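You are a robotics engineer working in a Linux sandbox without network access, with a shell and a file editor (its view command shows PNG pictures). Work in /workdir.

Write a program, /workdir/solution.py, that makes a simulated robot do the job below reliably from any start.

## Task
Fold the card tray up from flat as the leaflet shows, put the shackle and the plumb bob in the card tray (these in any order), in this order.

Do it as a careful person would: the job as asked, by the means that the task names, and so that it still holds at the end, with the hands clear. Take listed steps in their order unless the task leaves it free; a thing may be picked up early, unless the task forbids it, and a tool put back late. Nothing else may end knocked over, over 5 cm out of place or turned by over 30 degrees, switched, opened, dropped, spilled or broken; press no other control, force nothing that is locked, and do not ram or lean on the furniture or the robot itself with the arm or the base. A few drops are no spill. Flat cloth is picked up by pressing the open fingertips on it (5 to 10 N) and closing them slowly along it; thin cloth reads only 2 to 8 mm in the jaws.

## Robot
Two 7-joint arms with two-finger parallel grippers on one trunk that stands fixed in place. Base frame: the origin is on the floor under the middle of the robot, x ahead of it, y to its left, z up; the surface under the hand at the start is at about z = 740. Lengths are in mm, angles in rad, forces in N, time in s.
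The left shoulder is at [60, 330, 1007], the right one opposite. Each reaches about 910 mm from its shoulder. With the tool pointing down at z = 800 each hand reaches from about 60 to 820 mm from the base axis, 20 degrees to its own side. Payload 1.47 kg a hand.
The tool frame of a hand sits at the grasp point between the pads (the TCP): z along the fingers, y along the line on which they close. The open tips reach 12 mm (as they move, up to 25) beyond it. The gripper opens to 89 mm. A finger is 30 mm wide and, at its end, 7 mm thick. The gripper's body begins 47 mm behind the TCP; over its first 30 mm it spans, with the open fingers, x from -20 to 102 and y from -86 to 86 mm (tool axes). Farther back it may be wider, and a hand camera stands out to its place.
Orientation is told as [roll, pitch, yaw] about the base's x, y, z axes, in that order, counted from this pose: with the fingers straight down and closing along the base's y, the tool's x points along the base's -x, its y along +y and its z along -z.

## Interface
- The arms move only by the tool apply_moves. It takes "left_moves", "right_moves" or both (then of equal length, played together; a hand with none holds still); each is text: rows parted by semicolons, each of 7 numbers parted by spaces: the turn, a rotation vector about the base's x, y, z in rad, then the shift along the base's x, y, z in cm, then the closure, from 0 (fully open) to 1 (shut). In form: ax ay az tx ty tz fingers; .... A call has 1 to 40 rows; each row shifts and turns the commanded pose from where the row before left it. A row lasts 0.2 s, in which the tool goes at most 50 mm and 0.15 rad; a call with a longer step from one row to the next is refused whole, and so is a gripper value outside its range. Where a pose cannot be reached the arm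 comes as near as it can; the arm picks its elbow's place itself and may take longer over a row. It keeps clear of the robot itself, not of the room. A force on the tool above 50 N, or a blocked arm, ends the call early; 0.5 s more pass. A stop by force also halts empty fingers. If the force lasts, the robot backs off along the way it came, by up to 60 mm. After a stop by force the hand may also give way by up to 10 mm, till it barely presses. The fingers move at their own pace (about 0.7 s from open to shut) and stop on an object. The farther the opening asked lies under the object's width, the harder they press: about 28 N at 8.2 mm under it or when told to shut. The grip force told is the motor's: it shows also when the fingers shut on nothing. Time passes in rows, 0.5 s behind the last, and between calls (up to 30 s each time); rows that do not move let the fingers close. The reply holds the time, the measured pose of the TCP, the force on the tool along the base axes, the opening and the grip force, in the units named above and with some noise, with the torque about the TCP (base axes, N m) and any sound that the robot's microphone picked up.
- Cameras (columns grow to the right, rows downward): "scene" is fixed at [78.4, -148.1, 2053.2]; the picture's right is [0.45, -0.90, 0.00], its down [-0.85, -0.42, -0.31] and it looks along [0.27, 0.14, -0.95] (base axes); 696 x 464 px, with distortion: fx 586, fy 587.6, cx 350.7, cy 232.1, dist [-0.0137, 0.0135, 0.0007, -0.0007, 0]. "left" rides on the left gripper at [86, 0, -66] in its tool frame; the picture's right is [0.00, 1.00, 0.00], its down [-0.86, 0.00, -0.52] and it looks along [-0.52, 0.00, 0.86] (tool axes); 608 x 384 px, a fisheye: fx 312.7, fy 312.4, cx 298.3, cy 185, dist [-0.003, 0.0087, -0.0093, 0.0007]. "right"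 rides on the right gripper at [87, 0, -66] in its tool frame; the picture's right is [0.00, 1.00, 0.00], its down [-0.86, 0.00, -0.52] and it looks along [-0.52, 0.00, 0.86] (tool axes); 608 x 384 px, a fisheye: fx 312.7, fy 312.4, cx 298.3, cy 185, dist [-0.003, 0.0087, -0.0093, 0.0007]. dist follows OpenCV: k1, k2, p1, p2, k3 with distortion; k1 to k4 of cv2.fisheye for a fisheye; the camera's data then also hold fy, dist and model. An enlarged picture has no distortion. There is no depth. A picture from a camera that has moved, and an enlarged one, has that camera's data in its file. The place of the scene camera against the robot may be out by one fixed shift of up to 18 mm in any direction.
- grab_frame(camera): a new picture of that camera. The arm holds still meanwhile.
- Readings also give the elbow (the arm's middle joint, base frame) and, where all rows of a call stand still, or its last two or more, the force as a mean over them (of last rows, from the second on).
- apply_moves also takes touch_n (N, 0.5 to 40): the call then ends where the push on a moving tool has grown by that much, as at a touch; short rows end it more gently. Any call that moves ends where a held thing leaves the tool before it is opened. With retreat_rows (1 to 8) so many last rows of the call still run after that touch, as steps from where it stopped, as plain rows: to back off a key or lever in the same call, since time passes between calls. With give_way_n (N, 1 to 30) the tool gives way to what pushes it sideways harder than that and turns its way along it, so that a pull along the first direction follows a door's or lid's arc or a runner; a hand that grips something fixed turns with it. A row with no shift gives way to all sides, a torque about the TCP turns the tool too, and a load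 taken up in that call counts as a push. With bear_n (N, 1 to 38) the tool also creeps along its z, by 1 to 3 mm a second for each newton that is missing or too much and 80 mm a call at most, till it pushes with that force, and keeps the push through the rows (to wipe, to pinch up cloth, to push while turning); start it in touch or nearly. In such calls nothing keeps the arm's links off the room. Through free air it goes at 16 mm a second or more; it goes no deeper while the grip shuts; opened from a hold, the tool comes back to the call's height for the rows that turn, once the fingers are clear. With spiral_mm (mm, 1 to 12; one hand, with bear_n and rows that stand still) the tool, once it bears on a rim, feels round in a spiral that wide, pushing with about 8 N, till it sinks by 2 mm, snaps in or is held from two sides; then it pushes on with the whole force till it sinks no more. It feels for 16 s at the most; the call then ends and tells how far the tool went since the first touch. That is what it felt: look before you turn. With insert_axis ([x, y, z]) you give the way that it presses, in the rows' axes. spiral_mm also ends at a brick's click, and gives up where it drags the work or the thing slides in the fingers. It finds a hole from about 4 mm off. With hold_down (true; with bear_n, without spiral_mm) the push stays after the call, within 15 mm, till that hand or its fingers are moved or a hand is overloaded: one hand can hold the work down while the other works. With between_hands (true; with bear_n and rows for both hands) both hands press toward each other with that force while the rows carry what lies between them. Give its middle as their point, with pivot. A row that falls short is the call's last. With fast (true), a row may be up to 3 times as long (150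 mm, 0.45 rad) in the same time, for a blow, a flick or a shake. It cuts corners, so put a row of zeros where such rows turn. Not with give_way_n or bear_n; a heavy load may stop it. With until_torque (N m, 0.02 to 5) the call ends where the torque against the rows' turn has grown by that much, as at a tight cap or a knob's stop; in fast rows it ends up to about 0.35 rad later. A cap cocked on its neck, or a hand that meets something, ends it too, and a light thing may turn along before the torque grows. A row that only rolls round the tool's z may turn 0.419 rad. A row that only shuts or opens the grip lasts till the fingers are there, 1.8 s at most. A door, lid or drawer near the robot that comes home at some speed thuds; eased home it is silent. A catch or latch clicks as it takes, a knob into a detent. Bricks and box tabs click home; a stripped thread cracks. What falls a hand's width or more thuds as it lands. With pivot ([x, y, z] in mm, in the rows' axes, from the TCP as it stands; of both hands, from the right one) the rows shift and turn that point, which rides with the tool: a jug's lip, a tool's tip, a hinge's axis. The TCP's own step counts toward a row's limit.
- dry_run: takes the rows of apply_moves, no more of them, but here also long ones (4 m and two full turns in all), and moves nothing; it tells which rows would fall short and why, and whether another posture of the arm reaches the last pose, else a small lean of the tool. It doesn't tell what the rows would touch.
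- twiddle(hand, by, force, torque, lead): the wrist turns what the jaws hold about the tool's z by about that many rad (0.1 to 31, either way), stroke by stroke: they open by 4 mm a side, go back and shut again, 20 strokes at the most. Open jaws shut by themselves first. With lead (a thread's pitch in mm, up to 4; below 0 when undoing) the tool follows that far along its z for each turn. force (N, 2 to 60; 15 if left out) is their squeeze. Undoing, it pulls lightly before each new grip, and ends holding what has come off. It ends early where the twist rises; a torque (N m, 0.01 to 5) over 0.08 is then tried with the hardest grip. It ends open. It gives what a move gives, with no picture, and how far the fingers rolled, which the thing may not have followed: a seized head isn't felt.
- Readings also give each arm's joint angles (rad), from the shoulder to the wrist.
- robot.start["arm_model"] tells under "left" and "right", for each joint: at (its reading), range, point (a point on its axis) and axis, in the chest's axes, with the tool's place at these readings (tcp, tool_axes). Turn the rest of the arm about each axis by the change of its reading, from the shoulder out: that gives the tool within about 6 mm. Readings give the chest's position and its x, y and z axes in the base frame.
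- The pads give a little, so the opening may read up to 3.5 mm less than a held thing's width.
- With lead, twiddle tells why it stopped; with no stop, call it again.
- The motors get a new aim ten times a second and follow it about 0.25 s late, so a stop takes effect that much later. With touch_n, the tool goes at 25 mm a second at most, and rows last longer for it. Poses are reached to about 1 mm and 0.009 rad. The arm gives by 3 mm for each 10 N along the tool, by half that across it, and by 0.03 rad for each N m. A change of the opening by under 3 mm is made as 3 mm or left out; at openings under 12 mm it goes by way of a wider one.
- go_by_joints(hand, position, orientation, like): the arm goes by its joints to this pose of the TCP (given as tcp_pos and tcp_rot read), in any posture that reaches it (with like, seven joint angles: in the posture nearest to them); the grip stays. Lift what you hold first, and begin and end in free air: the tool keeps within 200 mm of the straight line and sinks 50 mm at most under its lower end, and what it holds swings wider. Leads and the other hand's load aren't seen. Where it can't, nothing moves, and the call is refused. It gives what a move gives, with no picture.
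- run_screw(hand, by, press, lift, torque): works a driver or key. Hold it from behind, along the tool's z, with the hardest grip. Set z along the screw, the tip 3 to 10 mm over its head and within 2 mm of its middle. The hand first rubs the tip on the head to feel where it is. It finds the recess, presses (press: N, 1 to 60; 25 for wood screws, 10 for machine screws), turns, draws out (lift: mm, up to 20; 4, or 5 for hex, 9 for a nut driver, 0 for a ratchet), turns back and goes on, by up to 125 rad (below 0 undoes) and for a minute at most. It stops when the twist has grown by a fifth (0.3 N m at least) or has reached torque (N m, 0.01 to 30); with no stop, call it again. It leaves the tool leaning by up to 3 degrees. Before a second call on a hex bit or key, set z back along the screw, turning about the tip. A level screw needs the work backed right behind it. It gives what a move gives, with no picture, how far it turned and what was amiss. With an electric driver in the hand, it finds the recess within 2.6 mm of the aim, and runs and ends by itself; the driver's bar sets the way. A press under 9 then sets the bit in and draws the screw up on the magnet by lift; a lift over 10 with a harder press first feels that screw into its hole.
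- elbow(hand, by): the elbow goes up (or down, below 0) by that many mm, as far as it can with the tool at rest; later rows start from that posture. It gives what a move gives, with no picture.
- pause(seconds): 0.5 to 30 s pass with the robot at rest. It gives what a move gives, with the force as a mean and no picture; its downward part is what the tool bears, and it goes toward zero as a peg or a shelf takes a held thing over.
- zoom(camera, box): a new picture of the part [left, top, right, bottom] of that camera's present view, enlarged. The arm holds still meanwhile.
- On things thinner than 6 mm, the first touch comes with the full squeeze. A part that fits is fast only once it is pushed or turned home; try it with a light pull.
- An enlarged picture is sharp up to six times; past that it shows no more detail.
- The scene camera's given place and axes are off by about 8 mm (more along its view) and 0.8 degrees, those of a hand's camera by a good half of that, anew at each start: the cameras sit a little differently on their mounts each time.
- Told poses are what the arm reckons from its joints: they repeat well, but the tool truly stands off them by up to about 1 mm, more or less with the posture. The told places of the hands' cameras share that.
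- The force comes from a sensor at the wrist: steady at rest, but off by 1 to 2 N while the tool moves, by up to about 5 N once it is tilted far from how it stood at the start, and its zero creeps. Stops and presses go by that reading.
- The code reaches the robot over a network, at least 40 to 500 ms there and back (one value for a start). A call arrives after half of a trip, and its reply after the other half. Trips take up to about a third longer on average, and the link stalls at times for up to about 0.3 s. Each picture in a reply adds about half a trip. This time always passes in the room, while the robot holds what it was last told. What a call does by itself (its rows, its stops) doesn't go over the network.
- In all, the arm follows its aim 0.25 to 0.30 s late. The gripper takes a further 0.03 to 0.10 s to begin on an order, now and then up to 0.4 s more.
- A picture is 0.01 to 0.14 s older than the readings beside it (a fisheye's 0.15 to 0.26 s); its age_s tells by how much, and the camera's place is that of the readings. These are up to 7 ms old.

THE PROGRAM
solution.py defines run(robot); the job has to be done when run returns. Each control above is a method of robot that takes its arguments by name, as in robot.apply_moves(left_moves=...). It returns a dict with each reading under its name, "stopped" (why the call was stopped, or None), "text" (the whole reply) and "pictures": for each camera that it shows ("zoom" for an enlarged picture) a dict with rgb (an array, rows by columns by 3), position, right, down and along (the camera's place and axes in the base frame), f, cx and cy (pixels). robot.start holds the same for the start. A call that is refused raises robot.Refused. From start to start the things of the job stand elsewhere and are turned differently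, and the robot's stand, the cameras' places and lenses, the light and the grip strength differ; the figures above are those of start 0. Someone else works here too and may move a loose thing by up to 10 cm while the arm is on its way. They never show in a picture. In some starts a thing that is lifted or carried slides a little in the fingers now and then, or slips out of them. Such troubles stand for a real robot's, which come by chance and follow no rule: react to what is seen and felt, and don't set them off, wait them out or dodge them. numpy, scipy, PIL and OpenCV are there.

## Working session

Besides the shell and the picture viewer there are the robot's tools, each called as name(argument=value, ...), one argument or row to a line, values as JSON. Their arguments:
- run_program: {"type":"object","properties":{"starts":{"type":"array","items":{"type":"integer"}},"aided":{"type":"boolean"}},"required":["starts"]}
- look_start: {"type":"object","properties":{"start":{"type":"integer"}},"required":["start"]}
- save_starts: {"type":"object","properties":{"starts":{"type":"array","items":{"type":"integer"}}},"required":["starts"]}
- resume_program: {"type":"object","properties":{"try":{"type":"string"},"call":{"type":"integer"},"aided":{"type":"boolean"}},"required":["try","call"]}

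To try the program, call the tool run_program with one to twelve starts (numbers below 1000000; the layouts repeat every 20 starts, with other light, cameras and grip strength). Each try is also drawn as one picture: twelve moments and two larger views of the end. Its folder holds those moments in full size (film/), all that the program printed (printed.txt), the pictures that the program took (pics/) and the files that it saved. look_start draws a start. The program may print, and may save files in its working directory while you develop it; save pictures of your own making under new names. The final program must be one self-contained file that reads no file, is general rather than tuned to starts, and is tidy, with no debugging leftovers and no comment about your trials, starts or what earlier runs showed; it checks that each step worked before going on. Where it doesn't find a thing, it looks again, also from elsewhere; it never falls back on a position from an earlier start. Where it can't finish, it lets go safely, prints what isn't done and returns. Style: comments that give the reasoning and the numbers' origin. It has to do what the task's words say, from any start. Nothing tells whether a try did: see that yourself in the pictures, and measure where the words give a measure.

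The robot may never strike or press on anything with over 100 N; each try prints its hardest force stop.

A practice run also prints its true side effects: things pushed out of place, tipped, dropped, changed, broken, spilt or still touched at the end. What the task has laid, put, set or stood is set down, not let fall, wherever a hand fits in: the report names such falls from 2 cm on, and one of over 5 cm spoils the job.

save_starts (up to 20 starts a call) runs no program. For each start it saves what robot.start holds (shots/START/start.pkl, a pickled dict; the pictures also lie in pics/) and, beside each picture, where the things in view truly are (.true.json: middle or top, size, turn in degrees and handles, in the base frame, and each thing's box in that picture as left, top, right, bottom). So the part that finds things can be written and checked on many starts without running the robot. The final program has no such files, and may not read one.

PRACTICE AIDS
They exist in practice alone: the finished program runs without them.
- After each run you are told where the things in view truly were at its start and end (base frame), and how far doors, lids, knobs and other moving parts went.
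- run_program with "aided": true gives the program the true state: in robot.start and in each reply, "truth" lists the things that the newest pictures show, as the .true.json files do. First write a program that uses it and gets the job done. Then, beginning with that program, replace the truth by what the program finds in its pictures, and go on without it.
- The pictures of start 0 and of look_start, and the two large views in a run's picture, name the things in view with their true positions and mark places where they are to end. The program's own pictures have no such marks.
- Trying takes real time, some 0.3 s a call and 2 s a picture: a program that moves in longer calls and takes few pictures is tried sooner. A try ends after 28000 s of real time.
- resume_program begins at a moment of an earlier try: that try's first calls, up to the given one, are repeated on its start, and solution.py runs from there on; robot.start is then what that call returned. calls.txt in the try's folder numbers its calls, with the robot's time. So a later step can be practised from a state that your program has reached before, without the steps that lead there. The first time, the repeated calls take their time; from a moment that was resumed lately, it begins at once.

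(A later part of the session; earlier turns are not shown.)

View /workdir/v/a.png

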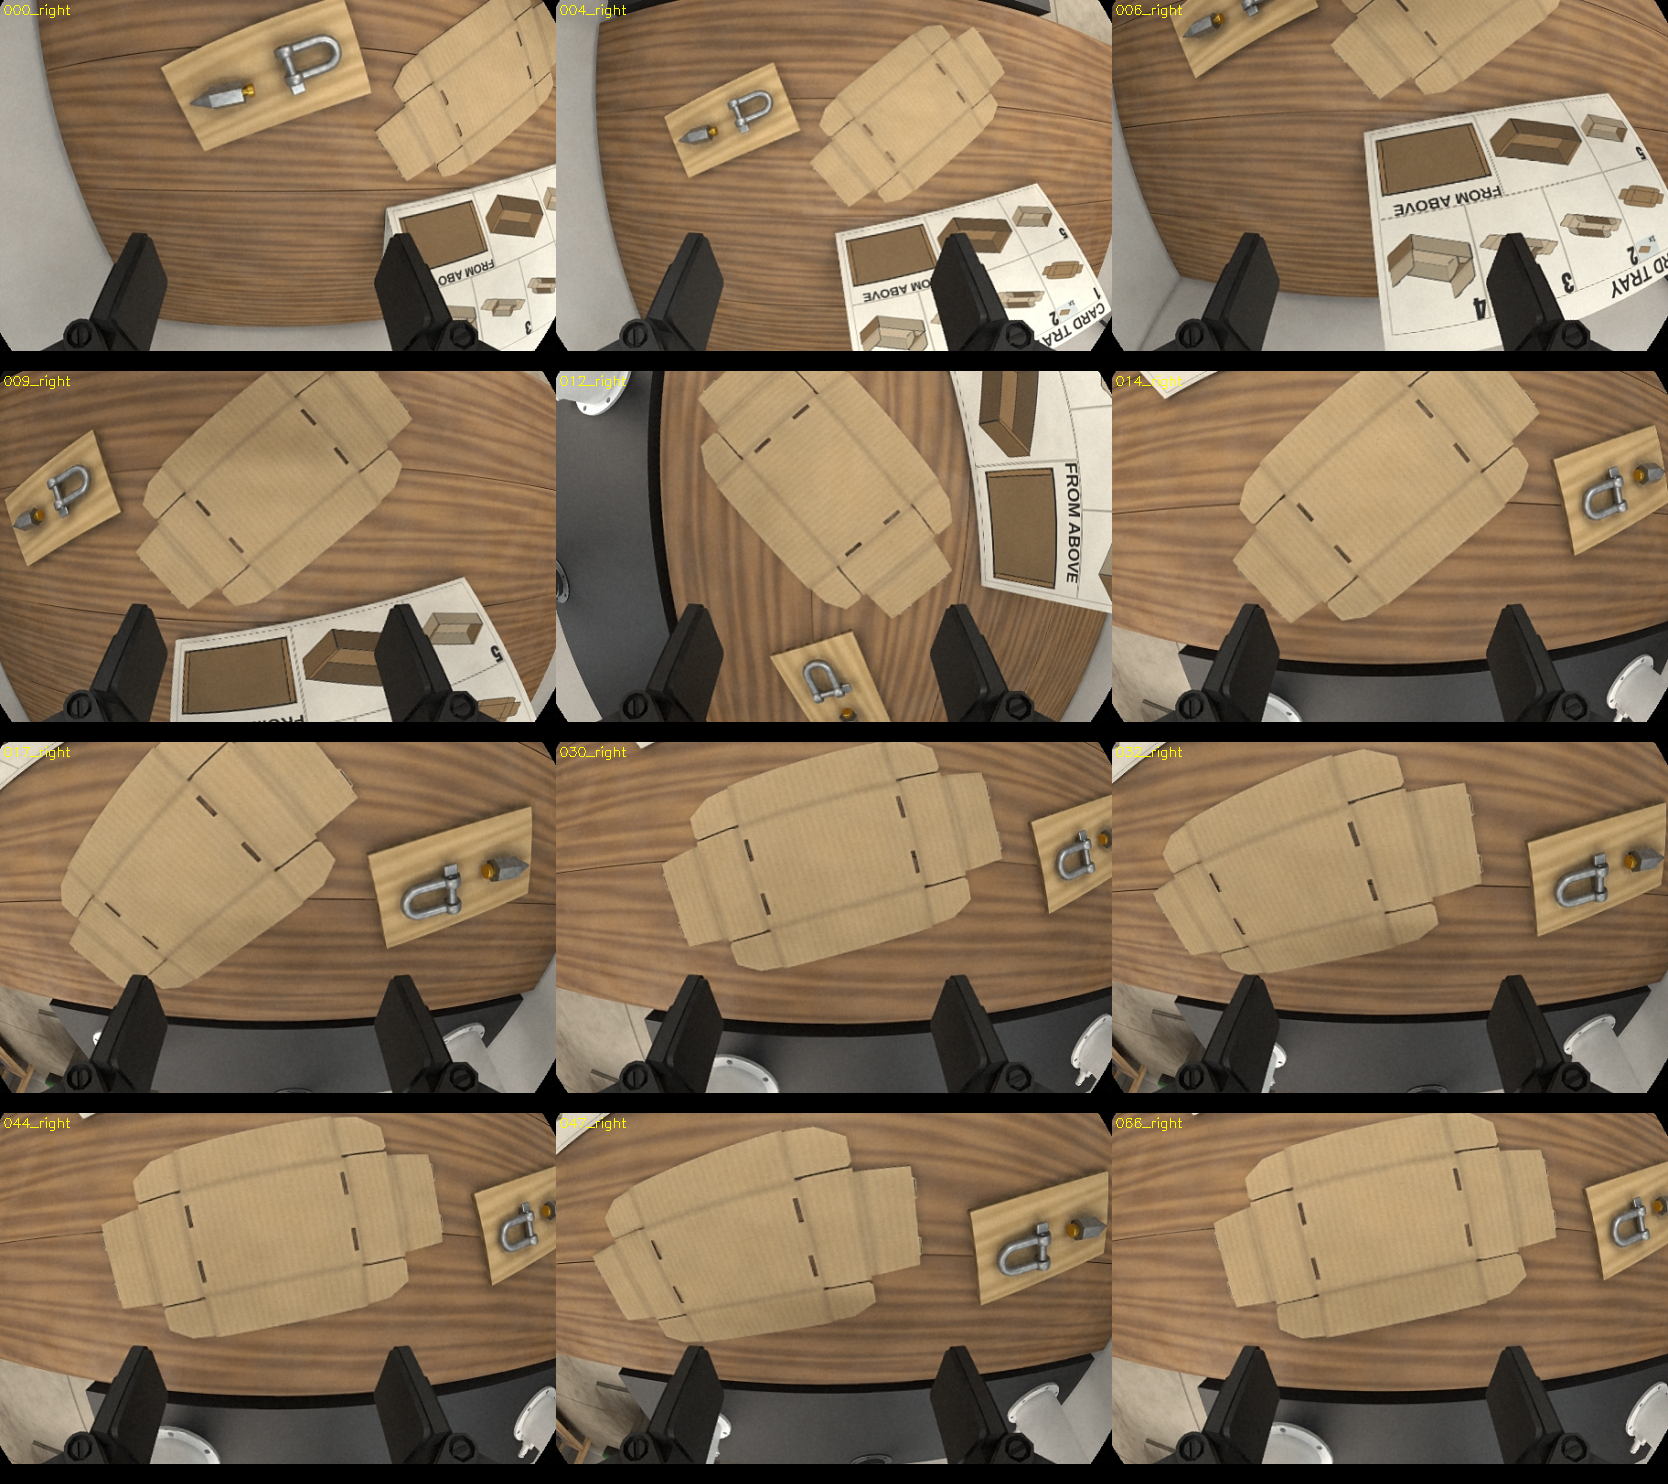

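```bash
cd /workdir; cat mk; cat src/a_core.py src/c_plan.py
```

```text
#!/bin/bash
cd /workdir; cat "$@" > solution.py; python3 -m py_compile solution.py
"""Fold the card tray up from flat, then put the shackle and the plumb bob into it.

Lengths are in mm, angles in degrees. A hand's pose is the vector
[x, y, z, yaw, lean_x, lean_y, gap]: the TCP, the turn about the fingers' axis, how far the
gripper's body leans toward +x and +y, and the opening.
"""
import re

import cv2
import numpy as np
from scipy.spatial.transform import Rotation

HANDS = ('left', 'right')
OPEN = 88.8                       # the widest opening
TIP = 7.0                         # thickness of a fingertip
FINGERS_DOWN = np.diag([-1., 1., -1.])
LEFT_SHOULDER = np.array([60., 330.])

# The blank, measured in top views of it. Tray frame: x across (away from the robot), y along
# (to the left), z up from the table. The hinges lie in the middle of the card's thickness.
CARD = 3.1
WALL_HINGE, WALL = 56.5, 48.0     # long walls
EAR_HINGE = 85.0
END_HINGE, OUTER, RIDGE, INNER = 89.0, 47.2, 7.0, 47.3    # the three panels of an end flap
BLANK_END = END_HINGE + OUTER + RIDGE + INNER
BOARD_HALF, BOARD_THICK = np.array([60., 110.]), 9.0


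class Failed(Exception):
    """A step did not come out as planned."""


def cos(angle):
    return np.cos(np.radians(angle))


def sin(angle):
    return np.sin(np.radians(angle))


def wrap(angle, period=360.):
    return (angle + period / 2) % period - period / 2


def spin(points, angle):
    """Points (..., 2) turned about the origin; the angle broadcasts over the leading axes."""
    points = np.asarray(points, float)
    x, y = points[..., 0], points[..., 1]
    return np.stack([x * cos(angle) - y * sin(angle), x * sin(angle) + y * cos(angle)], -1)


def tool_axes(yaw, lean_x=0., lean_y=0.):
    lean = Rotation.from_rotvec(np.radians([-lean_y, lean_x, 0.]))
    return (lean * Rotation.from_rotvec([0., 0., np.radians(yaw)])).as_matrix() @ FINGERS_DOWN


def finger_reach(gap):
    """How far the tips stand beyond the TCP: they swing on links of 55 mm."""
    return np.sqrt(55. ** 2 - (gap / 2 - 9.) ** 2) - 29.5


def changed(pose, up=0., gap=None):
    """The same pose, higher or with another opening."""
    return np.r_[pose[:2], pose[2] + up, pose[3:6], pose[6] if gap is None else gap]


class Frame:
    """A frame that lies on the table."""

    def __init__(self, x, y, yaw, z):
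        self.xy, self.yaw, self.z = np.array([x, y], float), float(yaw), float(z)

    def to_base(self, points):
        points = np.asarray(points, float)
        return np.concatenate([self.xy + spin(points, self.yaw), self.z + points[..., 2:]], -1)

    def pose(self, point, yaw, lean=(0, 0), gap=0., side=None, back=0.):
        """The pose that has the middle between the fingertips at the point. With side, the point
        is the pad's lower edge of the finger that lies that way, or `back` mm behind that pad."""
        lean = spin(lean, self.yaw)
        axes = tool_axes(yaw + self.yaw, *lean)
        offset = 0.
        if side is not None:
            offset = np.sign(axes[:2, 1] @ spin(side, self.yaw)) * (gap / 2 + back)
        tcp = self.to_base(point) - axes @ [0., offset, finger_reach(gap)]
        return np.r_[tcp, yaw + self.yaw, lean, gap]


class Arms:
    """Moves the hands through poses and keeps track of where they are told to be."""

    def __init__(self, robot):
        self.robot = robot
        self.reading = robot.start
        self.aim = {hand: np.r_[np.zeros(6), OPEN] for hand in HANDS}
        self.clicks = 0
        self.carrying = False
        self.take_measured(HANDS)

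    def gap(self, hand):
        return self.reading[hand + '_finger_gap']

    def force(self, hand):
        return np.array(self.reading.get(hand + '_mean force', self.reading[hand + '_force']))

    def take_measured(self, hands):
        for hand in hands:
            axes = Rotation.from_euler('xyz', self.reading[hand + '_tcp_rot']).as_matrix()
            up = axes[:, 2]
            lean = up[:2] * np.degrees(np.arctan2(np.hypot(*up[:2]), up[2])) / max(np.hypot(*up[:2]), 1e-9)
            twist = (tool_axes(0., *lean) @ FINGERS_DOWN).T @ axes
            yaw, before = np.degrees(np.arctan2(twist[1, 0], twist[0, 0])), self.aim[hand]
            self.aim[hand] = np.r_[self.reading[hand + '_tcp_pos'], before[3] + wrap(yaw - before[3]), lean, before[6]]

    def _rows(self, paths, step, rest):
        """Cuts the paths into rows. Gives each hand's poses and the leg that each row is part of."""
        now = {hand: self.aim[hand] for hand in paths}
        poses, legs = {hand: [] for hand in paths}, []
        for leg in range(max(len(path) for path in paths.values())):
            goal = {hand: path[min(leg, len(path) - 1)] for hand, path in paths.items()}
            # A row may turn 0.15 rad; 7.5 degrees stay below that.
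            count = max(max(np.linalg.norm(goal[h][:3] - now[h][:3]) / step,
                            np.linalg.norm(goal[h][3:6] - now[h][3:6]) / 7.5) for h in paths)
            count = max(1, int(np.ceil(count)))
            for hand in paths:
                poses[hand] += [changed(now[hand] + (goal[hand] - now[hand]) * (i + 1) / count, gap=goal[hand][6])
                                for i in range(count)]
            legs += [leg] * count
            now = goal
        return {hand: poses[hand] + [now[hand]] * rest for hand in paths}, legs + legs[-1:] * rest

    def _text(self, hand, poses):
        rows = []
        for a, b in zip([self.aim[hand]] + poses, poses):
            turn = Rotation.from_matrix(tool_axes(*b[3:6]) @ tool_axes(*a[3:6]).T).as_rotvec()
            row = np.r_[turn, (b[:3] - a[:3]) / 10, np.clip(1 - b[6] / OPEN, 0, 1)]
            rows.append(' '.join('%.5f' % value for value in row))
        return ';'.join(rows)

    def move(self, left=None, right=None, step=40., rest=0, **options):
        """Takes the hands through their poses together, by `step` mm a row at most, and then
        keeps still for `rest` rows. Gives True where touch_n ended the move."""
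        paths = {hand: np.atleast_2d(path) for hand, path in zip(HANDS, (left, right)) if path is not None}
        poses, legs = self._rows(paths, step, rest)
        for first in range(0, len(legs), 40):
            part = {hand: poses[hand][first:first + 40] for hand in paths}
            reply = self.robot.apply_moves(**{h + '_moves': self._text(h, part[h]) for h in paths}, **options)
            self.reading = reply
            self.clicks += sum(line.count('click') for line in reply['text'].split('\n') if 'heard' in line)
            for hand in paths:
                self.aim[hand] = part[hand][-1]
            stopped, short = reply['stopped'], re.search(r'.*out of reach.*', reply['text'])
            if stopped or short or 'bear_n' in options:
                self.take_measured(paths)
            if short:
                raise Failed(short.group(0))
            if stopped and 'as much as was asked' in stopped:
                return True
            if stopped and 'held thing' in stopped and not self.carrying:
                # Card that slides off an open finger counts as a lost load: go on from here.
                leg = legs[min(first + int(re.search(r'row (\d+)', stopped).group(1)), len(legs)) - 1]
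                return self.move(**{h: path[min(leg, len(path) - 1):] for h, path in paths.items()},
                                 step=step, rest=rest, **options)
            if stopped:
                raise Failed(stopped)
        return False

    def travel(self, left=None, right=None):
        """A move that ends in free air, where the measured pose is the one to go on from."""
        self.move(left, right, rest=2)
        self.take_measured([hand for hand, path in zip(HANDS, (left, right)) if path is not None])

    def press(self, hands, force, rest=2, **options):
        """The hands sink straight down till each bears with that force."""
        self.move(**{hand: self.aim[hand] for hand in hands}, rest=rest, bear_n=force,
                  insert_axis=[0, 0, -1], **options)

    def rise(self, hands, z):
        """Straight up, gently at first, till the TCPs are at least at height z."""
        self.travel(**{hand: [changed(self.aim[hand], up) for up in (8, 16, max(16, z - self.aim[hand][2]))]
                       for hand in hands})

    def feel_table(self, hand, pose, depth=12.):
        """Lowers a hand from its pose till it touches; gives how far it sank."""
        if not self.move(**{hand: changed(pose, -depth)}, step=3, touch_n=3):
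            raise Failed('the finger did not meet the table')
        return pose[2] - self.aim[hand][2]


# ---------------------------------------------------------------------------------------------
# Where on the table to work

def along_outline(corners, spacing):
    corners = np.asarray(corners, float)
    return np.vstack([np.linspace(a, b, int(np.linalg.norm(b - a) / spacing) + 1, endpoint=False)
                      for a, b in zip(corners, np.roll(corners, -1, 0))])


QUARTER = np.array([(104.5, 85), (101, 113), (87, 138), (58, 138), (51, 193)])
HALF = np.vstack([QUARTER, QUARTER[::-1] * [-1, 1]])
OUTLINE = along_outline(np.vstack([HALF, -HALF]), 22)
DRAG_AT = 115.                    # the fingers drag the blank by the middles of its outer walls


class Table:
    """What limits the room on the table. Places are arrays (..., 3) of x, y and yaw."""

    def __init__(self, edge, leaflet, board):
        self.edge = edge          # x of the near edge
        self.leaflet = leaflet    # a frame on the leaflet's foot whose x points into it
        self.board = board

    @staticmethod
    def spots(places, points):
        return places[..., None, :2] + spin(points, places[..., None, 2])

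    def off_leaflet(self, places, points):
        return -spin(self.spots(places, points) - self.leaflet.xy, -self.leaflet.yaw)[..., 0].max(-1)

    def off_board(self, places, points):
        out = np.abs(spin(self.spots(places, points) - self.board.xy, -self.board.yaw)) - BOARD_HALF
        return (np.linalg.norm(np.maximum(out, 0), axis=-1) + np.minimum(out.max(-1), 0)).min(-1)

    def off_edge(self, places, points):
        return self.spots(places, points)[..., 0].min(-1) - self.edge

    def off_shoulder(self, places, points):
        return np.linalg.norm(self.spots(places, points) - LEFT_SHOULDER, axis=-1).min(-1)

    def room_for_walls(self, places):
        """The least room to spare while the long walls are folded."""
        return np.min([
            self.off_board(places, OUTLINE) - 12,
            self.off_leaflet(places, OUTLINE) - 20,
            self.off_leaflet(places, [(172, -20), (172, 50)]),    # knuckle of the hand at the far wall
            self.off_edge(places, [(-80, 0)]) - 8,                # the near wall is pressed on here
            self.off_shoulder(places, [(-235, 0)]) - 165,         # right wrist past the left upper arm
        ], 0)

    def room_for_ends(self, places):
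        """The least room to spare while the right end is folded and the tray is turned round."""
        sweep = spin((0, 200), np.arange(0, 200, 8.))
        return np.min([
            self.off_board(places, sweep) - 12,
            self.off_board(places, [(-20, -225), (0, -225), (20, -225)]) - 10,    # finger past the flap
            self.off_leaflet(places, [(176, -150), (135, 0)]),    # hand camera at the far ear
            self.off_edge(places, [(-WALL_HINGE, -EAR_HINGE), (-WALL_HINGE, EAR_HINGE)]) - 5,
        ], 0)

    def best_place(self, needed, wanted=None):
        """The place with 10 mm to spare for what is needed (and for what is wanted, if that can be
        had too) that lies nearest to where both arms move most freely."""
        places = np.stack(np.meshgrid(np.arange(300., 500, 5), np.arange(60., 300, 5), np.arange(-16., 17, 4)), -1)
        places = places.reshape(-1, 3)
        cost = (((places - (440, 150, 4)) / (30, 40, 5)) ** 2).sum(1) + np.minimum(needed(places) - 10, 0) ** 2
        if wanted:
            cost += np.minimum(np.minimum(wanted(places) - 10, 0) ** 2 / 4, 20)
        return places[cost.argmin()]

    def way_to(self, start, goal):
        """Places from start to goal (either way round: the blank's ends are alike) that keep the
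        blank off the board and the leaflet, and the dragging fingers on the table."""
        random = np.random.default_rng(0)
        best = (np.inf, None)
        for end in (0., 180.):
            first = np.r_[start[:2], goal[2] + wrap(start[2] + end - goal[2])]
            if abs(first[2] - goal[2]) > 125:
                continue
            straight = np.linspace(first, goal, 4)
            ways = np.repeat(straight[None], 600, 0)
            ways[1:, 1:3] += random.normal(size=(599, 2, 3)) * random.uniform(0, 1, (599, 1, 1)) * (50, 60, 15)
            dense = np.concatenate([np.linspace(ways[:, i], ways[:, i + 1], 7, axis=1)[:, 1:] for i in range(3)], 1)
            lack = [self.off_board(dense, OUTLINE) - 25, self.off_leaflet(dense, OUTLINE) - 25,
                    self.off_edge(dense, [(0, DRAG_AT), (0, -DRAG_AT)]) - 25,
                    (self.off_shoulder(dense, [(0, DRAG_AT)]) - 270) / 3]
            length = np.linalg.norm(np.diff(ways, axis=1) * (1, 1, 2), axis=-1).sum(1)
            cost = (np.minimum(lack, 0) ** 2).sum(0).mean(1) * 3 + length
            if cost.min() < best[0]:
                best = (cost.min(), ways[cost.argmin()])
        return best[1]
```

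```bash
cd /workdir; cat src/d_fold.py; cat dev/aid.py dev/r.py
```

```text
# ---------------------------------------------------------------------------------------------
# Folding
#
# A crease is springy up to about 15 degrees and keeps about 0.6 of what it is bent beyond that,
# a little more when it is held there. So each panel is bent well past its angle. One shut hand
# always pins the card to the table while the other works, and fingers push with their pads or
# shut against each other, because an open finger curls when it is pushed on its back.

LEFT_YAW = 270.                   # closing across the tray, camera out to the left
WALL_YAW = -90.                   # right hand, closing across the tray
END_YAW = -180.                   # right hand, closing along the tray, camera on the far side
HIGH = 150.                       # TCP height that clears a standing end flap (105 mm)
FAR, NEAR = 1, -1
PIN_FORCE = 25.                   # its friction holds the 10 N that the ridge is creased with


class Folder:
    """The single moves of the folding. Each begins and ends with both hands in the air."""

    def __init__(self, arms):
        self.arms = arms

    def park_left(self, tray):
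        self.arms.travel(left=np.r_[360., tray.xy[1] + 300, tray.z + 230, LEFT_YAW, 0, 0, 0])

    def come_over(self, hand, tray, pose):
        """From the air to 60 mm over a pose, by way of a height that clears the card."""
        self.arms.travel(**{hand: [changed(pose, max(60, tray.z + HIGH - pose[2])), changed(pose, 60)]})

    def pin(self, hand, tray, x, y, yaw, lean):
        # A leaning tip hangs lower with its corner, which is 12 mm from its middle at most.
        pose = tray.pose((x, y, CARD + 4 + 12 * sin(np.hypot(*lean))), yaw, lean)
        self.come_over(hand, tray, pose)
        self.arms.move(**{hand: [changed(pose, 10), pose]}, step=25, rest=1)
        self.arms.press([hand], PIN_FORCE, hold_down=True)

    def let_go(self, tray):
        self.arms.rise(HANDS, tray.z + HIGH)
        self.park_left(tray)

    def drag(self, tray, way):
        """Slides the blank along a way under two shut fingertips."""
        def fingers(place, z):
            frame = Frame(*place, tray.z)
            spots = frame.to_base([(0, DRAG_AT, z), (0, -DRAG_AT, z)])
            # The left wrist leans away from its shoulder where the arm would fold up too far.
            away = spots[0, :2] - LEFT_SHOULDER
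            lean = np.clip((310 - np.linalg.norm(away)) / 4.5, 0, 18) * away / np.linalg.norm(away)
            base = Frame(0, 0, 0, 0)
            return base.pose(spots[0], LEFT_YAW, lean), base.pose(spots[1], WALL_YAW)

        left, right = fingers(way[0], CARD + 6)
        self.come_over('right', tray, right)
        self.come_over('left', tray, left)
        self.arms.move([changed(left, 10), left], [changed(right, 10), right], step=25, rest=1)
        self.arms.press(HANDS, 8)
        places = np.vstack([np.linspace(a, b, int(abs(b[2] - a[2]) / 8) + 2)[1:] for a, b in zip(way, way[1:])])
        left_way, right_way = np.moveaxis([fingers(place, CARD + 6) for place in places], 1, 0)
        self.arms.move(left_way + self.arms.aim['left'] - left, right_way + self.arms.aim['right'] - right,
                       step=10, bear_n=8, insert_axis=[0, 0, -1])
        self.let_go(tray)

    def crease_near_wall(self, tray, extra):
        """No finger gets under flat card. So the right hand pins the near wall, and the left pad
        presses on the blank's far edge, `extra` mm harder on a second try, and swings the whole
        blank up by friction. The near wall then stands about 20 degrees off the table."""
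        def pad(x, z, lean=8):
            return tray.pose((x, 0, z), LEFT_YAW, (lean, 0), 44, side=(1, 0))

        def swung(angle, squeeze):
            radius = 2 * WALL_HINGE + WALL - 0.5 - squeeze - extra
            return pad(radius * cos(angle) - WALL_HINGE, floor + radius * sin(angle), 8 + 0.3 * angle)

        self.pin('right', tray, -80, 0, WALL_YAW, (-15, 0))
        self.come_over('left', tray, pad(113, 7))
        self.arms.move(left=pad(113, 7), step=25, rest=1)
        floor = 7 - self.arms.feel_table('left', pad(113, 7)) - 0.3
        self.arms.move(left=pad(113, floor))
        self.arms.move(left=[swung(*at) for at in ((0, 5), (3, 6), (8, 9), (15, 10))], step=6)
        self.arms.move(left=[swung(*at) for at in ((25, 10), (35, 9), (45, 8), (55, 7), (66, 7))], step=12, rest=3)
        self.arms.move(left=[swung(*at) for at in ((50, 8), (35, 6), (20, 4), (10, 0), (8, -12))], step=15)
        self.let_go(tray)

    def crease_far_wall(self, tray):
        """The left hand pins the far wall, and the right pad goes under the raised near wall and
        swings the blank up the other way."""
        def pad(x, z):
            return tray.pose((x, 0, z), WALL_YAW, (-20, 0), 44, side=(-1, 0))

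        def swung(angle, squeeze):
            # The near wall's edge leads the floor by 8 degrees and rests 15 mm up the pad.
            radius = 156 - squeeze
            return pad(WALL_HINGE - radius * cos(angle + 8) + 15 * sin(20),
                       CARD / 2 + radius * sin(angle + 8) - 15 * cos(20))

        self.come_over('right', tray, pad(-114, 8))
        self.pin('left', tray, 82, 0, LEFT_YAW, (24, 12))
        self.arms.move(right=pad(-114, 8), step=25, rest=1)
        self.arms.move(right=[swung(*at) for at in ((0, 3), (5, 4), (15, 5), (25, 5))], step=6)
        self.arms.move(right=[swung(angle, 5) for angle in (35, 45, 55, 62)], step=12, rest=3)
        self.arms.move(right=[swung(*at) for at in ((50, 8), (35, 6), (20, 4), (10, 0), (8, -12))], step=15)
        self.let_go(tray)

    def raise_wall(self, tray, side, seconds):
        """A shut finger turns a creased long wall over onto the floor (160 degrees) and bears on
        it; it then springs back to about upright. The finger's back slopes by 23 degrees, so
        that lean sets it plumb. The left hand also leans left to keep off the right one."""
        worker, yaw, lean = ('left', LEFT_YAW, (23, 22)) if side == FAR else ('right', WALL_YAW, (-27, 0))

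        def finger(x, z):
            return tray.pose((side * x, 0, z), yaw, lean, side=(-side, 0), back=TIP)

        def turned(angle):
            if angle <= 85:       # the finger's back pushes the wall's edge
                return finger(WALL_HINGE - 3.5 + WALL * cos(angle), max(13, WALL * sin(angle) - 12))
            # Past upright the tip rides on the wall's outer face, 38 mm from the hinge.
            return finger(WALL_HINGE + 38 * cos(angle) + 1.5 * sin(angle), 4.5 + 38 * sin(angle) - 1.5 * cos(angle))

        if side == FAR:
            self.pin('right', tray, -14, -5, WALL_YAW, (-24, 0))
            self.come_over(worker, tray, finger(114, 13))
        else:
            self.come_over(worker, tray, finger(114, 13))
            self.pin('left', tray, 14, 5, LEFT_YAW, (10, 22))
        self.arms.move(**{worker: finger(114, 13)}, step=25)
        self.arms.move(**{worker: [turned(angle) for angle in (25, 40, 55, 70, 85, 100, 115, 130, 145, 150)]}, step=8)
        self.arms.move(**{worker: self.arms.aim[worker]}, rest=int(seconds * 5), bear_n=20)
        self.arms.move(**{worker: [turned(140), turned(120), finger(56, 42), finger(75, 48), finger(80, 90)]}, step=10)
        self.let_go(tray)

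    def pin_for_end(self, tray):
        self.pin('left', tray, 0, 38, LEFT_YAW, (0, 12))

    def turn_ear_in(self, tray, side, top):
        """A shut finger sweeps an ear of the right end round to `top` degrees, from where it
        springs back to about square. It pushes low, 31 mm from the hinge, or the wall would tip."""
        def turned(angle, z=12):
            off = CARD / 2 + TIP * abs(sin(angle)) + 15 * abs(cos(angle))    # the tip is 30 mm wide
            point = (side * (WALL_HINGE - 31 * sin(angle) + off * cos(angle)),
                     -(EAR_HINGE + 31 * cos(angle) + off * sin(angle)), z)
            # A lean toward the robot as well would stretch the wrist out straight.
            return tray.pose(point, END_YAW, (max(0, 7 * side * cos(angle)), -22))

        entry = tray.pose((side * 116, -114, 12), END_YAW, (0, -22))    # clear of an ear that stands out
        self.come_over('right', tray, entry)
        self.arms.move(right=entry, step=25)
        self.arms.move(right=[turned(angle) for angle in np.linspace(0, top, 12)], step=10, rest=10)
        self.arms.move(right=[turned(angle) for angle in np.linspace(top, 80, 7)] + [turned(80, 80)], step=15)

    def raise_flap(self, tray, extra):
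        """A pad curls the flat flap's end up by friction, goes under it, and stands the flap up."""
        def pad(y, z, lean):
            return tray.pose((0, -y, z), END_YAW, (0, -lean), 44, side=(0, -1))

        def curled(angle, squeeze):
            radius = 50.5 - squeeze - extra
            return pad(BLANK_END - 50.5 + radius * cos(angle), floor + radius * sin(angle), 8)

        self.come_over('right', tray, pad(200, 9, 8))
        self.arms.move(right=pad(200, 9, 8), step=25, rest=1)
        floor = 9 - self.arms.feel_table('right', pad(200, 9, 8), 14) - 0.3
        self.arms.move(right=pad(200, floor, 8))
        for at in ((0, 3.5), (6, 4.5), (15, 6), (30, 7), (45, 7), (58, 7)):
            self.arms.move(right=curled(*at), step=4)
        self.arms.move(right=[curled(45, 5), curled(30, 2), curled(20, -8), pad(198, 4, 20)], step=8)
        over = ((183, 4), (177, 14), (167, 28), (152, 44), (130, 62), (105, 77), (85, 84), (68, 83), (55, 74), (47, 58))
        self.arms.move(right=[pad(y, z, 20) for y, z in over], step=8, rest=2)
        back = ((55, 76), (70, 88), (100, 92), (130, 88), (160, 85), (165, 115))
        self.arms.move(right=[pad(y, z, 20) for y, z in back], step=15)

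    def crease_ridge(self, tray):
        """Shut fingers hold the outer wall up and wipe the narrow ridge panel over. Left to itself
        the next crease would take all of the bend, and the tabs would hang over their slots."""
        def finger(y, z, lean):
            return tray.pose((0, -y, z), END_YAW, (0, -lean), side=(0, 1), back=TIP)

        self.arms.travel(right=finger(160, 110, 24))
        self.arms.move(right=finger(150, 40, 24), step=25)
        wipe = ((120, 40, 24), (100, 44, 24), (92, 52, 24), (88, 57, 24), (84, 57, 22), (81, 55, 18),
                (79, 52, 14), (77, 50, 10), (76, 47, 6), (76, 45, 4))
        self.arms.move(right=[finger(*at) for at in wipe], step=6, rest=4)
        pressed = self.arms.force('right')[2]
        self.arms.move(right=[finger(*at) for at in ((80, 58, 15), (95, 58, 22), (135, 55, 24), (150, 75, 28))], step=10)
        return pressed

    def roll_over(self, tray):
        """One finger turns the inner wall over and down while the other keeps the outer wall up.
        The hand rises as it shuts, so the pad lifts the tabs over the floor instead of wedging
        them; sinking again, it draws them into the slots. It ends holding the wall."""
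        def inner(y, z, lean):
            return tray.pose((0, -y, z), END_YAW, (0, -lean), 40, side=(0, 1), back=TIP)

        def outer(y, z, lean, gap):
            return tray.pose((0, -y, z), END_YAW, (0, -lean), gap, side=(0, -1))

        self.arms.move(right=inner(150, 80, 30), rest=2)
        over = ((115, 80, 30), (90, 82, 30), (68, 78, 30), (55, 70, 26), (47, 57, 15))
        self.arms.move(right=[inner(*at) for at in over], step=8)
        self.arms.move(right=[outer(*at) for at in ((92, 38, 8, 38), (91, 28, 4, 34), (91, 10, 0, 28))], step=5, rest=1)
        for y, z, gap in ((91, 11, 25), (91, 14, 21), (91, 18, 17), (91, 22, 13), (90.5, 26, 9)):
            self.arms.move(right=outer(y, z, 0, gap), step=1.5, rest=1)
        self.arms.move(right=outer(90.5, 11, 0, 9), step=2, rest=2)

    def turn_round(self, tray, place):
        """Lifts the tray a little by its finished end wall, which the right hand holds, and sets it
        down at the place with that end to the left. Gives the frame that it then has."""
        arms = self.arms
        arms.move(right=changed(arms.aim['right'], gap=5), rest=3)
        arms.rise(['left'], tray.z + HIGH)
        self.park_left(tray)
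        grip = arms.aim['right']
        held_at = spin(grip[:2] - tray.xy, -tray.yaw)
        way = np.linspace(np.r_[tray.xy, tray.yaw], place + (0, 0, 180), 25)
        poses = [np.r_[at[:2] + spin(held_at, at[2]), grip[2] + 10, grip[3] + at[2] - tray.yaw, grip[4:]] for at in way]
        arms.move(right=poses[0], step=5)
        arms.move(right=poses, rest=2)
        arms.move(right=changed(poses[-1], -10), step=3, rest=1)
        self.open_wall(tray)
        return Frame(*place, tray.z)

    def open_wall(self, tray):
        self.arms.move(right=changed(self.arms.aim['right'], gap=34), rest=3)
        self.arms.rise(['right'], tray.z + HIGH)


import pickle, time
np.set_printoptions(precision=1,suppress=True,linewidth=200)
class Spy:
    """logs calls, keeps truth"""
    def __init__(s,r):
        s.r=r; s.start=r.start; s.Refused=r.Refused; s.T={}; s.n=0; s.last=r.start; s.note(r.start,'start'); s.J={h:[] for h in HANDS}
    def note(s,rep,name):
        open('log.txt','a').write('=== %d %s\n'%(s.n,name)+rep.get('text','')+'\n')
        for t in rep.get('truth') or []: s.T[t['name']]=t
        if 'left_tcp_pos' in rep: s.last=rep
        if rep.get('pictures') and name!='start':
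            for k,p in rep['pictures'].items(): pickle.dump(dict(pic=p,truth=rep.get('truth'),read={k:v for k,v in s.last.items() if k not in('pictures','truth','text')}),open('pic_%03d.pkl'%s.n,'wb'))
        return rep
    def __getattr__(s,k):
        def f(**kw):
            s.n+=1; rep=s.note(getattr(s.r,k)(**kw),k)
            if 'left_tcp_pos' in rep:
                for h in HANDS: s.J[h].append(rep[h+'_joint angles'])
            return rep
        return f
    def state(s,yaw=0.):
        T=s.T; c=T['card tray']; own=c['yaw']
        a,b=[T.get('card tray %s outer wall'%e) for e in('left','right')]
        if a and b:
            d=np.array(b['pivot'])-a['pivot']; o=np.degrees(np.arctan2(d[1],d[0]))
            if abs(wrap(o-own))<1 and np.linalg.norm((np.array(b['pivot'])+a['pivot'])[:2]/2-c['centre'][:2])<1.5: own=own+wrap(o-own)/2
        flip=abs(wrap(own-90-yaw))>90
        E={1:'left' if flip else 'right',-1:'right' if flip else 'left'}; S={1:'back' if flip else 'front',-1:'front' if flip else 'back'}
        g=lambda n:T['card tray '+n]['now'] if 'card tray '+n in T else 0.
        A={('wall',k):g(S[k]+' wall') for k in S}
        for e in E:
            for k in S: A['ear',k,e]=g(E[e]+' '+S[k]+' ear')
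            A['outer',e]=g(E[e]+' outer wall'); A['ridge',e]=g(E[e]+' wall top'); A['inner',e]=g(E[e]+' inner wall')
        return Frame(*c['centre'][:2],wrap(own-90+180*flip),740.),A
    def say(s,tag):
        F,A=s.state()
        J={h:np.array(s.J[h] or [[0]*7]) for h in HANDS}; s.J={h:[] for h in HANDS}
        print('%d %s @%d,%d/%.0f W%.0f,%.0f'%(s.n,tag,*F.xy,F.yaw,A['wall',1],A['wall',-1]),*['%s:%.0f,%.0f;%.0f,%.0f,%.0f'%('RL'[e>0],A['ear',1,e],A['ear',-1,e],A['outer',e],A['ridge',e],A['inner',e]) for e in(-1,1) if A['ear',1,e]**2+A['outer',e]**2>4],
              'J6>%.1f J4<%.1f'%(J['right'][:,5].min(),J['left'][:,3].max()))
    def table(s):
        T=s.T; b=T['goods board']; l=T.get('leaflet')
        lf=Frame(*(np.array(l['centre'][:2])+spin((96.5,0),l['yaw']-90)),l['yaw']+90,740) if l else Frame(800,0,0,740)
        return lf,Frame(*b['centre'][:2],b['yaw'],740)
def view(cam,yaw,lean,z):
    R=tool_axes(yaw,*lean); return np.r_[np.array(cam)+(0,0,z)-R@(87,0,-66),yaw,lean,OPEN]
def look(S,arms,tray,tag):
    for cam,lean in(((0,0,300),(-19,0)),((120,-100,260),(0,0))):
        arms.travel(right=view(np.r_[tray.xy+cam[:2],cam[2]],-180,lean,tray.z)); S.grab_frame(camera='right')
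    S.say(tag); return S.state()
EDGES={}
def run(robot):
    S=Spy(robot); arms=Arms(S); do=Folder(arms)
    try: job(S,arms,do)
    except Failed as e: S.say('FAILED '+str(e))
def job(S,arms,do):
    do.park_left(Frame(400,150,0,740))
    arms.travel(right=view((400,0,470),0,(19,0),740)); S.grab_frame(camera='right')
    arms.travel(right=view((480,40,400),0,(5,0),740)); S.grab_frame(camera='right')
    tray,A=S.state(); lf,board=S.table(); table=Table(min(300,tray.xy[0]-140),lf,board)
    for yaw,lean in((0,(19,0)),(-90,(0,-19))):
        arms.travel(right=view((*tray.xy,340),yaw,lean,740)); S.grab_frame(camera='right')
    tray,A=look(S,arms,tray,'seen')
    def place(tray,goal,need):
        for i in range(4):
            now=np.r_[tray.xy,tray.yaw]
            if np.linalg.norm(now[:2]-goal[:2])<20 and abs(wrap(now[2]-goal[2],180))<5 and need(now)>min(0,need(goal)-6): break
            way=table.way_to(now,goal); way[-1]+=(way[-1]-way[0])*0.12
            do.drag(tray,way); tray,A=look(S,arms,Frame(*goal,740),'drag')
        return tray
    goal=table.best_place(table.room_for_walls,table.room_for_ends); print('goal',goal,table.room_for_walls(goal).round(),table.room_for_ends(goal).round(),'leaflet',lf.xy)
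    tray=place(tray,goal,table.room_for_walls)
    do.crease_near_wall(tray,0); tray,A=look(S,arms,tray,'near')
    do.crease_far_wall(tray); tray,A=look(S,arms,tray,'far')
    do.raise_wall(tray,FAR,15); tray,A=look(S,arms,tray,'farup')
    do.raise_wall(tray,NEAR,15); tray,A=look(S,arms,tray,'nearup')
    goal=table.best_place(table.room_for_ends)
    if table.room_for_ends(np.r_[tray.xy,tray.yaw])<0: tray=place(tray,goal,table.room_for_ends)
    for end in range(2):
        do.pin_for_end(tray)
        for side in(FAR,NEAR): do.turn_ear_in(tray,side,160)
        do.let_go(tray); tray,A=look(S,arms,tray,'ears')
        do.pin_for_end(tray); do.raise_flap(tray,0); do.let_go(tray); tray,A=look(S,arms,tray,'flap')
        do.pin_for_end(tray); f=do.crease_ridge(tray); S.say('ridge %.0fN'%f)
        c=arms.clicks; do.roll_over(tray); S.say('roll %d gap %.1f'%(arms.clicks-c,arms.gap('right')))
        if arms.clicks==c: raise Failed('no click')
        if end==0: tray=do.turn_round(tray,goal)
        else: do.open_wall(tray); do.let_go(tray)
        tray,A=look(S,arms,tray,'end')
    for n in('shackle','plumb bob'):
        for yaw,lean,h in((-180,(-19,0),280),(-90,(0,-19),170)):
            arms.travel(right=view((*S.T[n]['centre'][:2],h),yaw,lean,740)); S.grab_frame(camera='right')
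```

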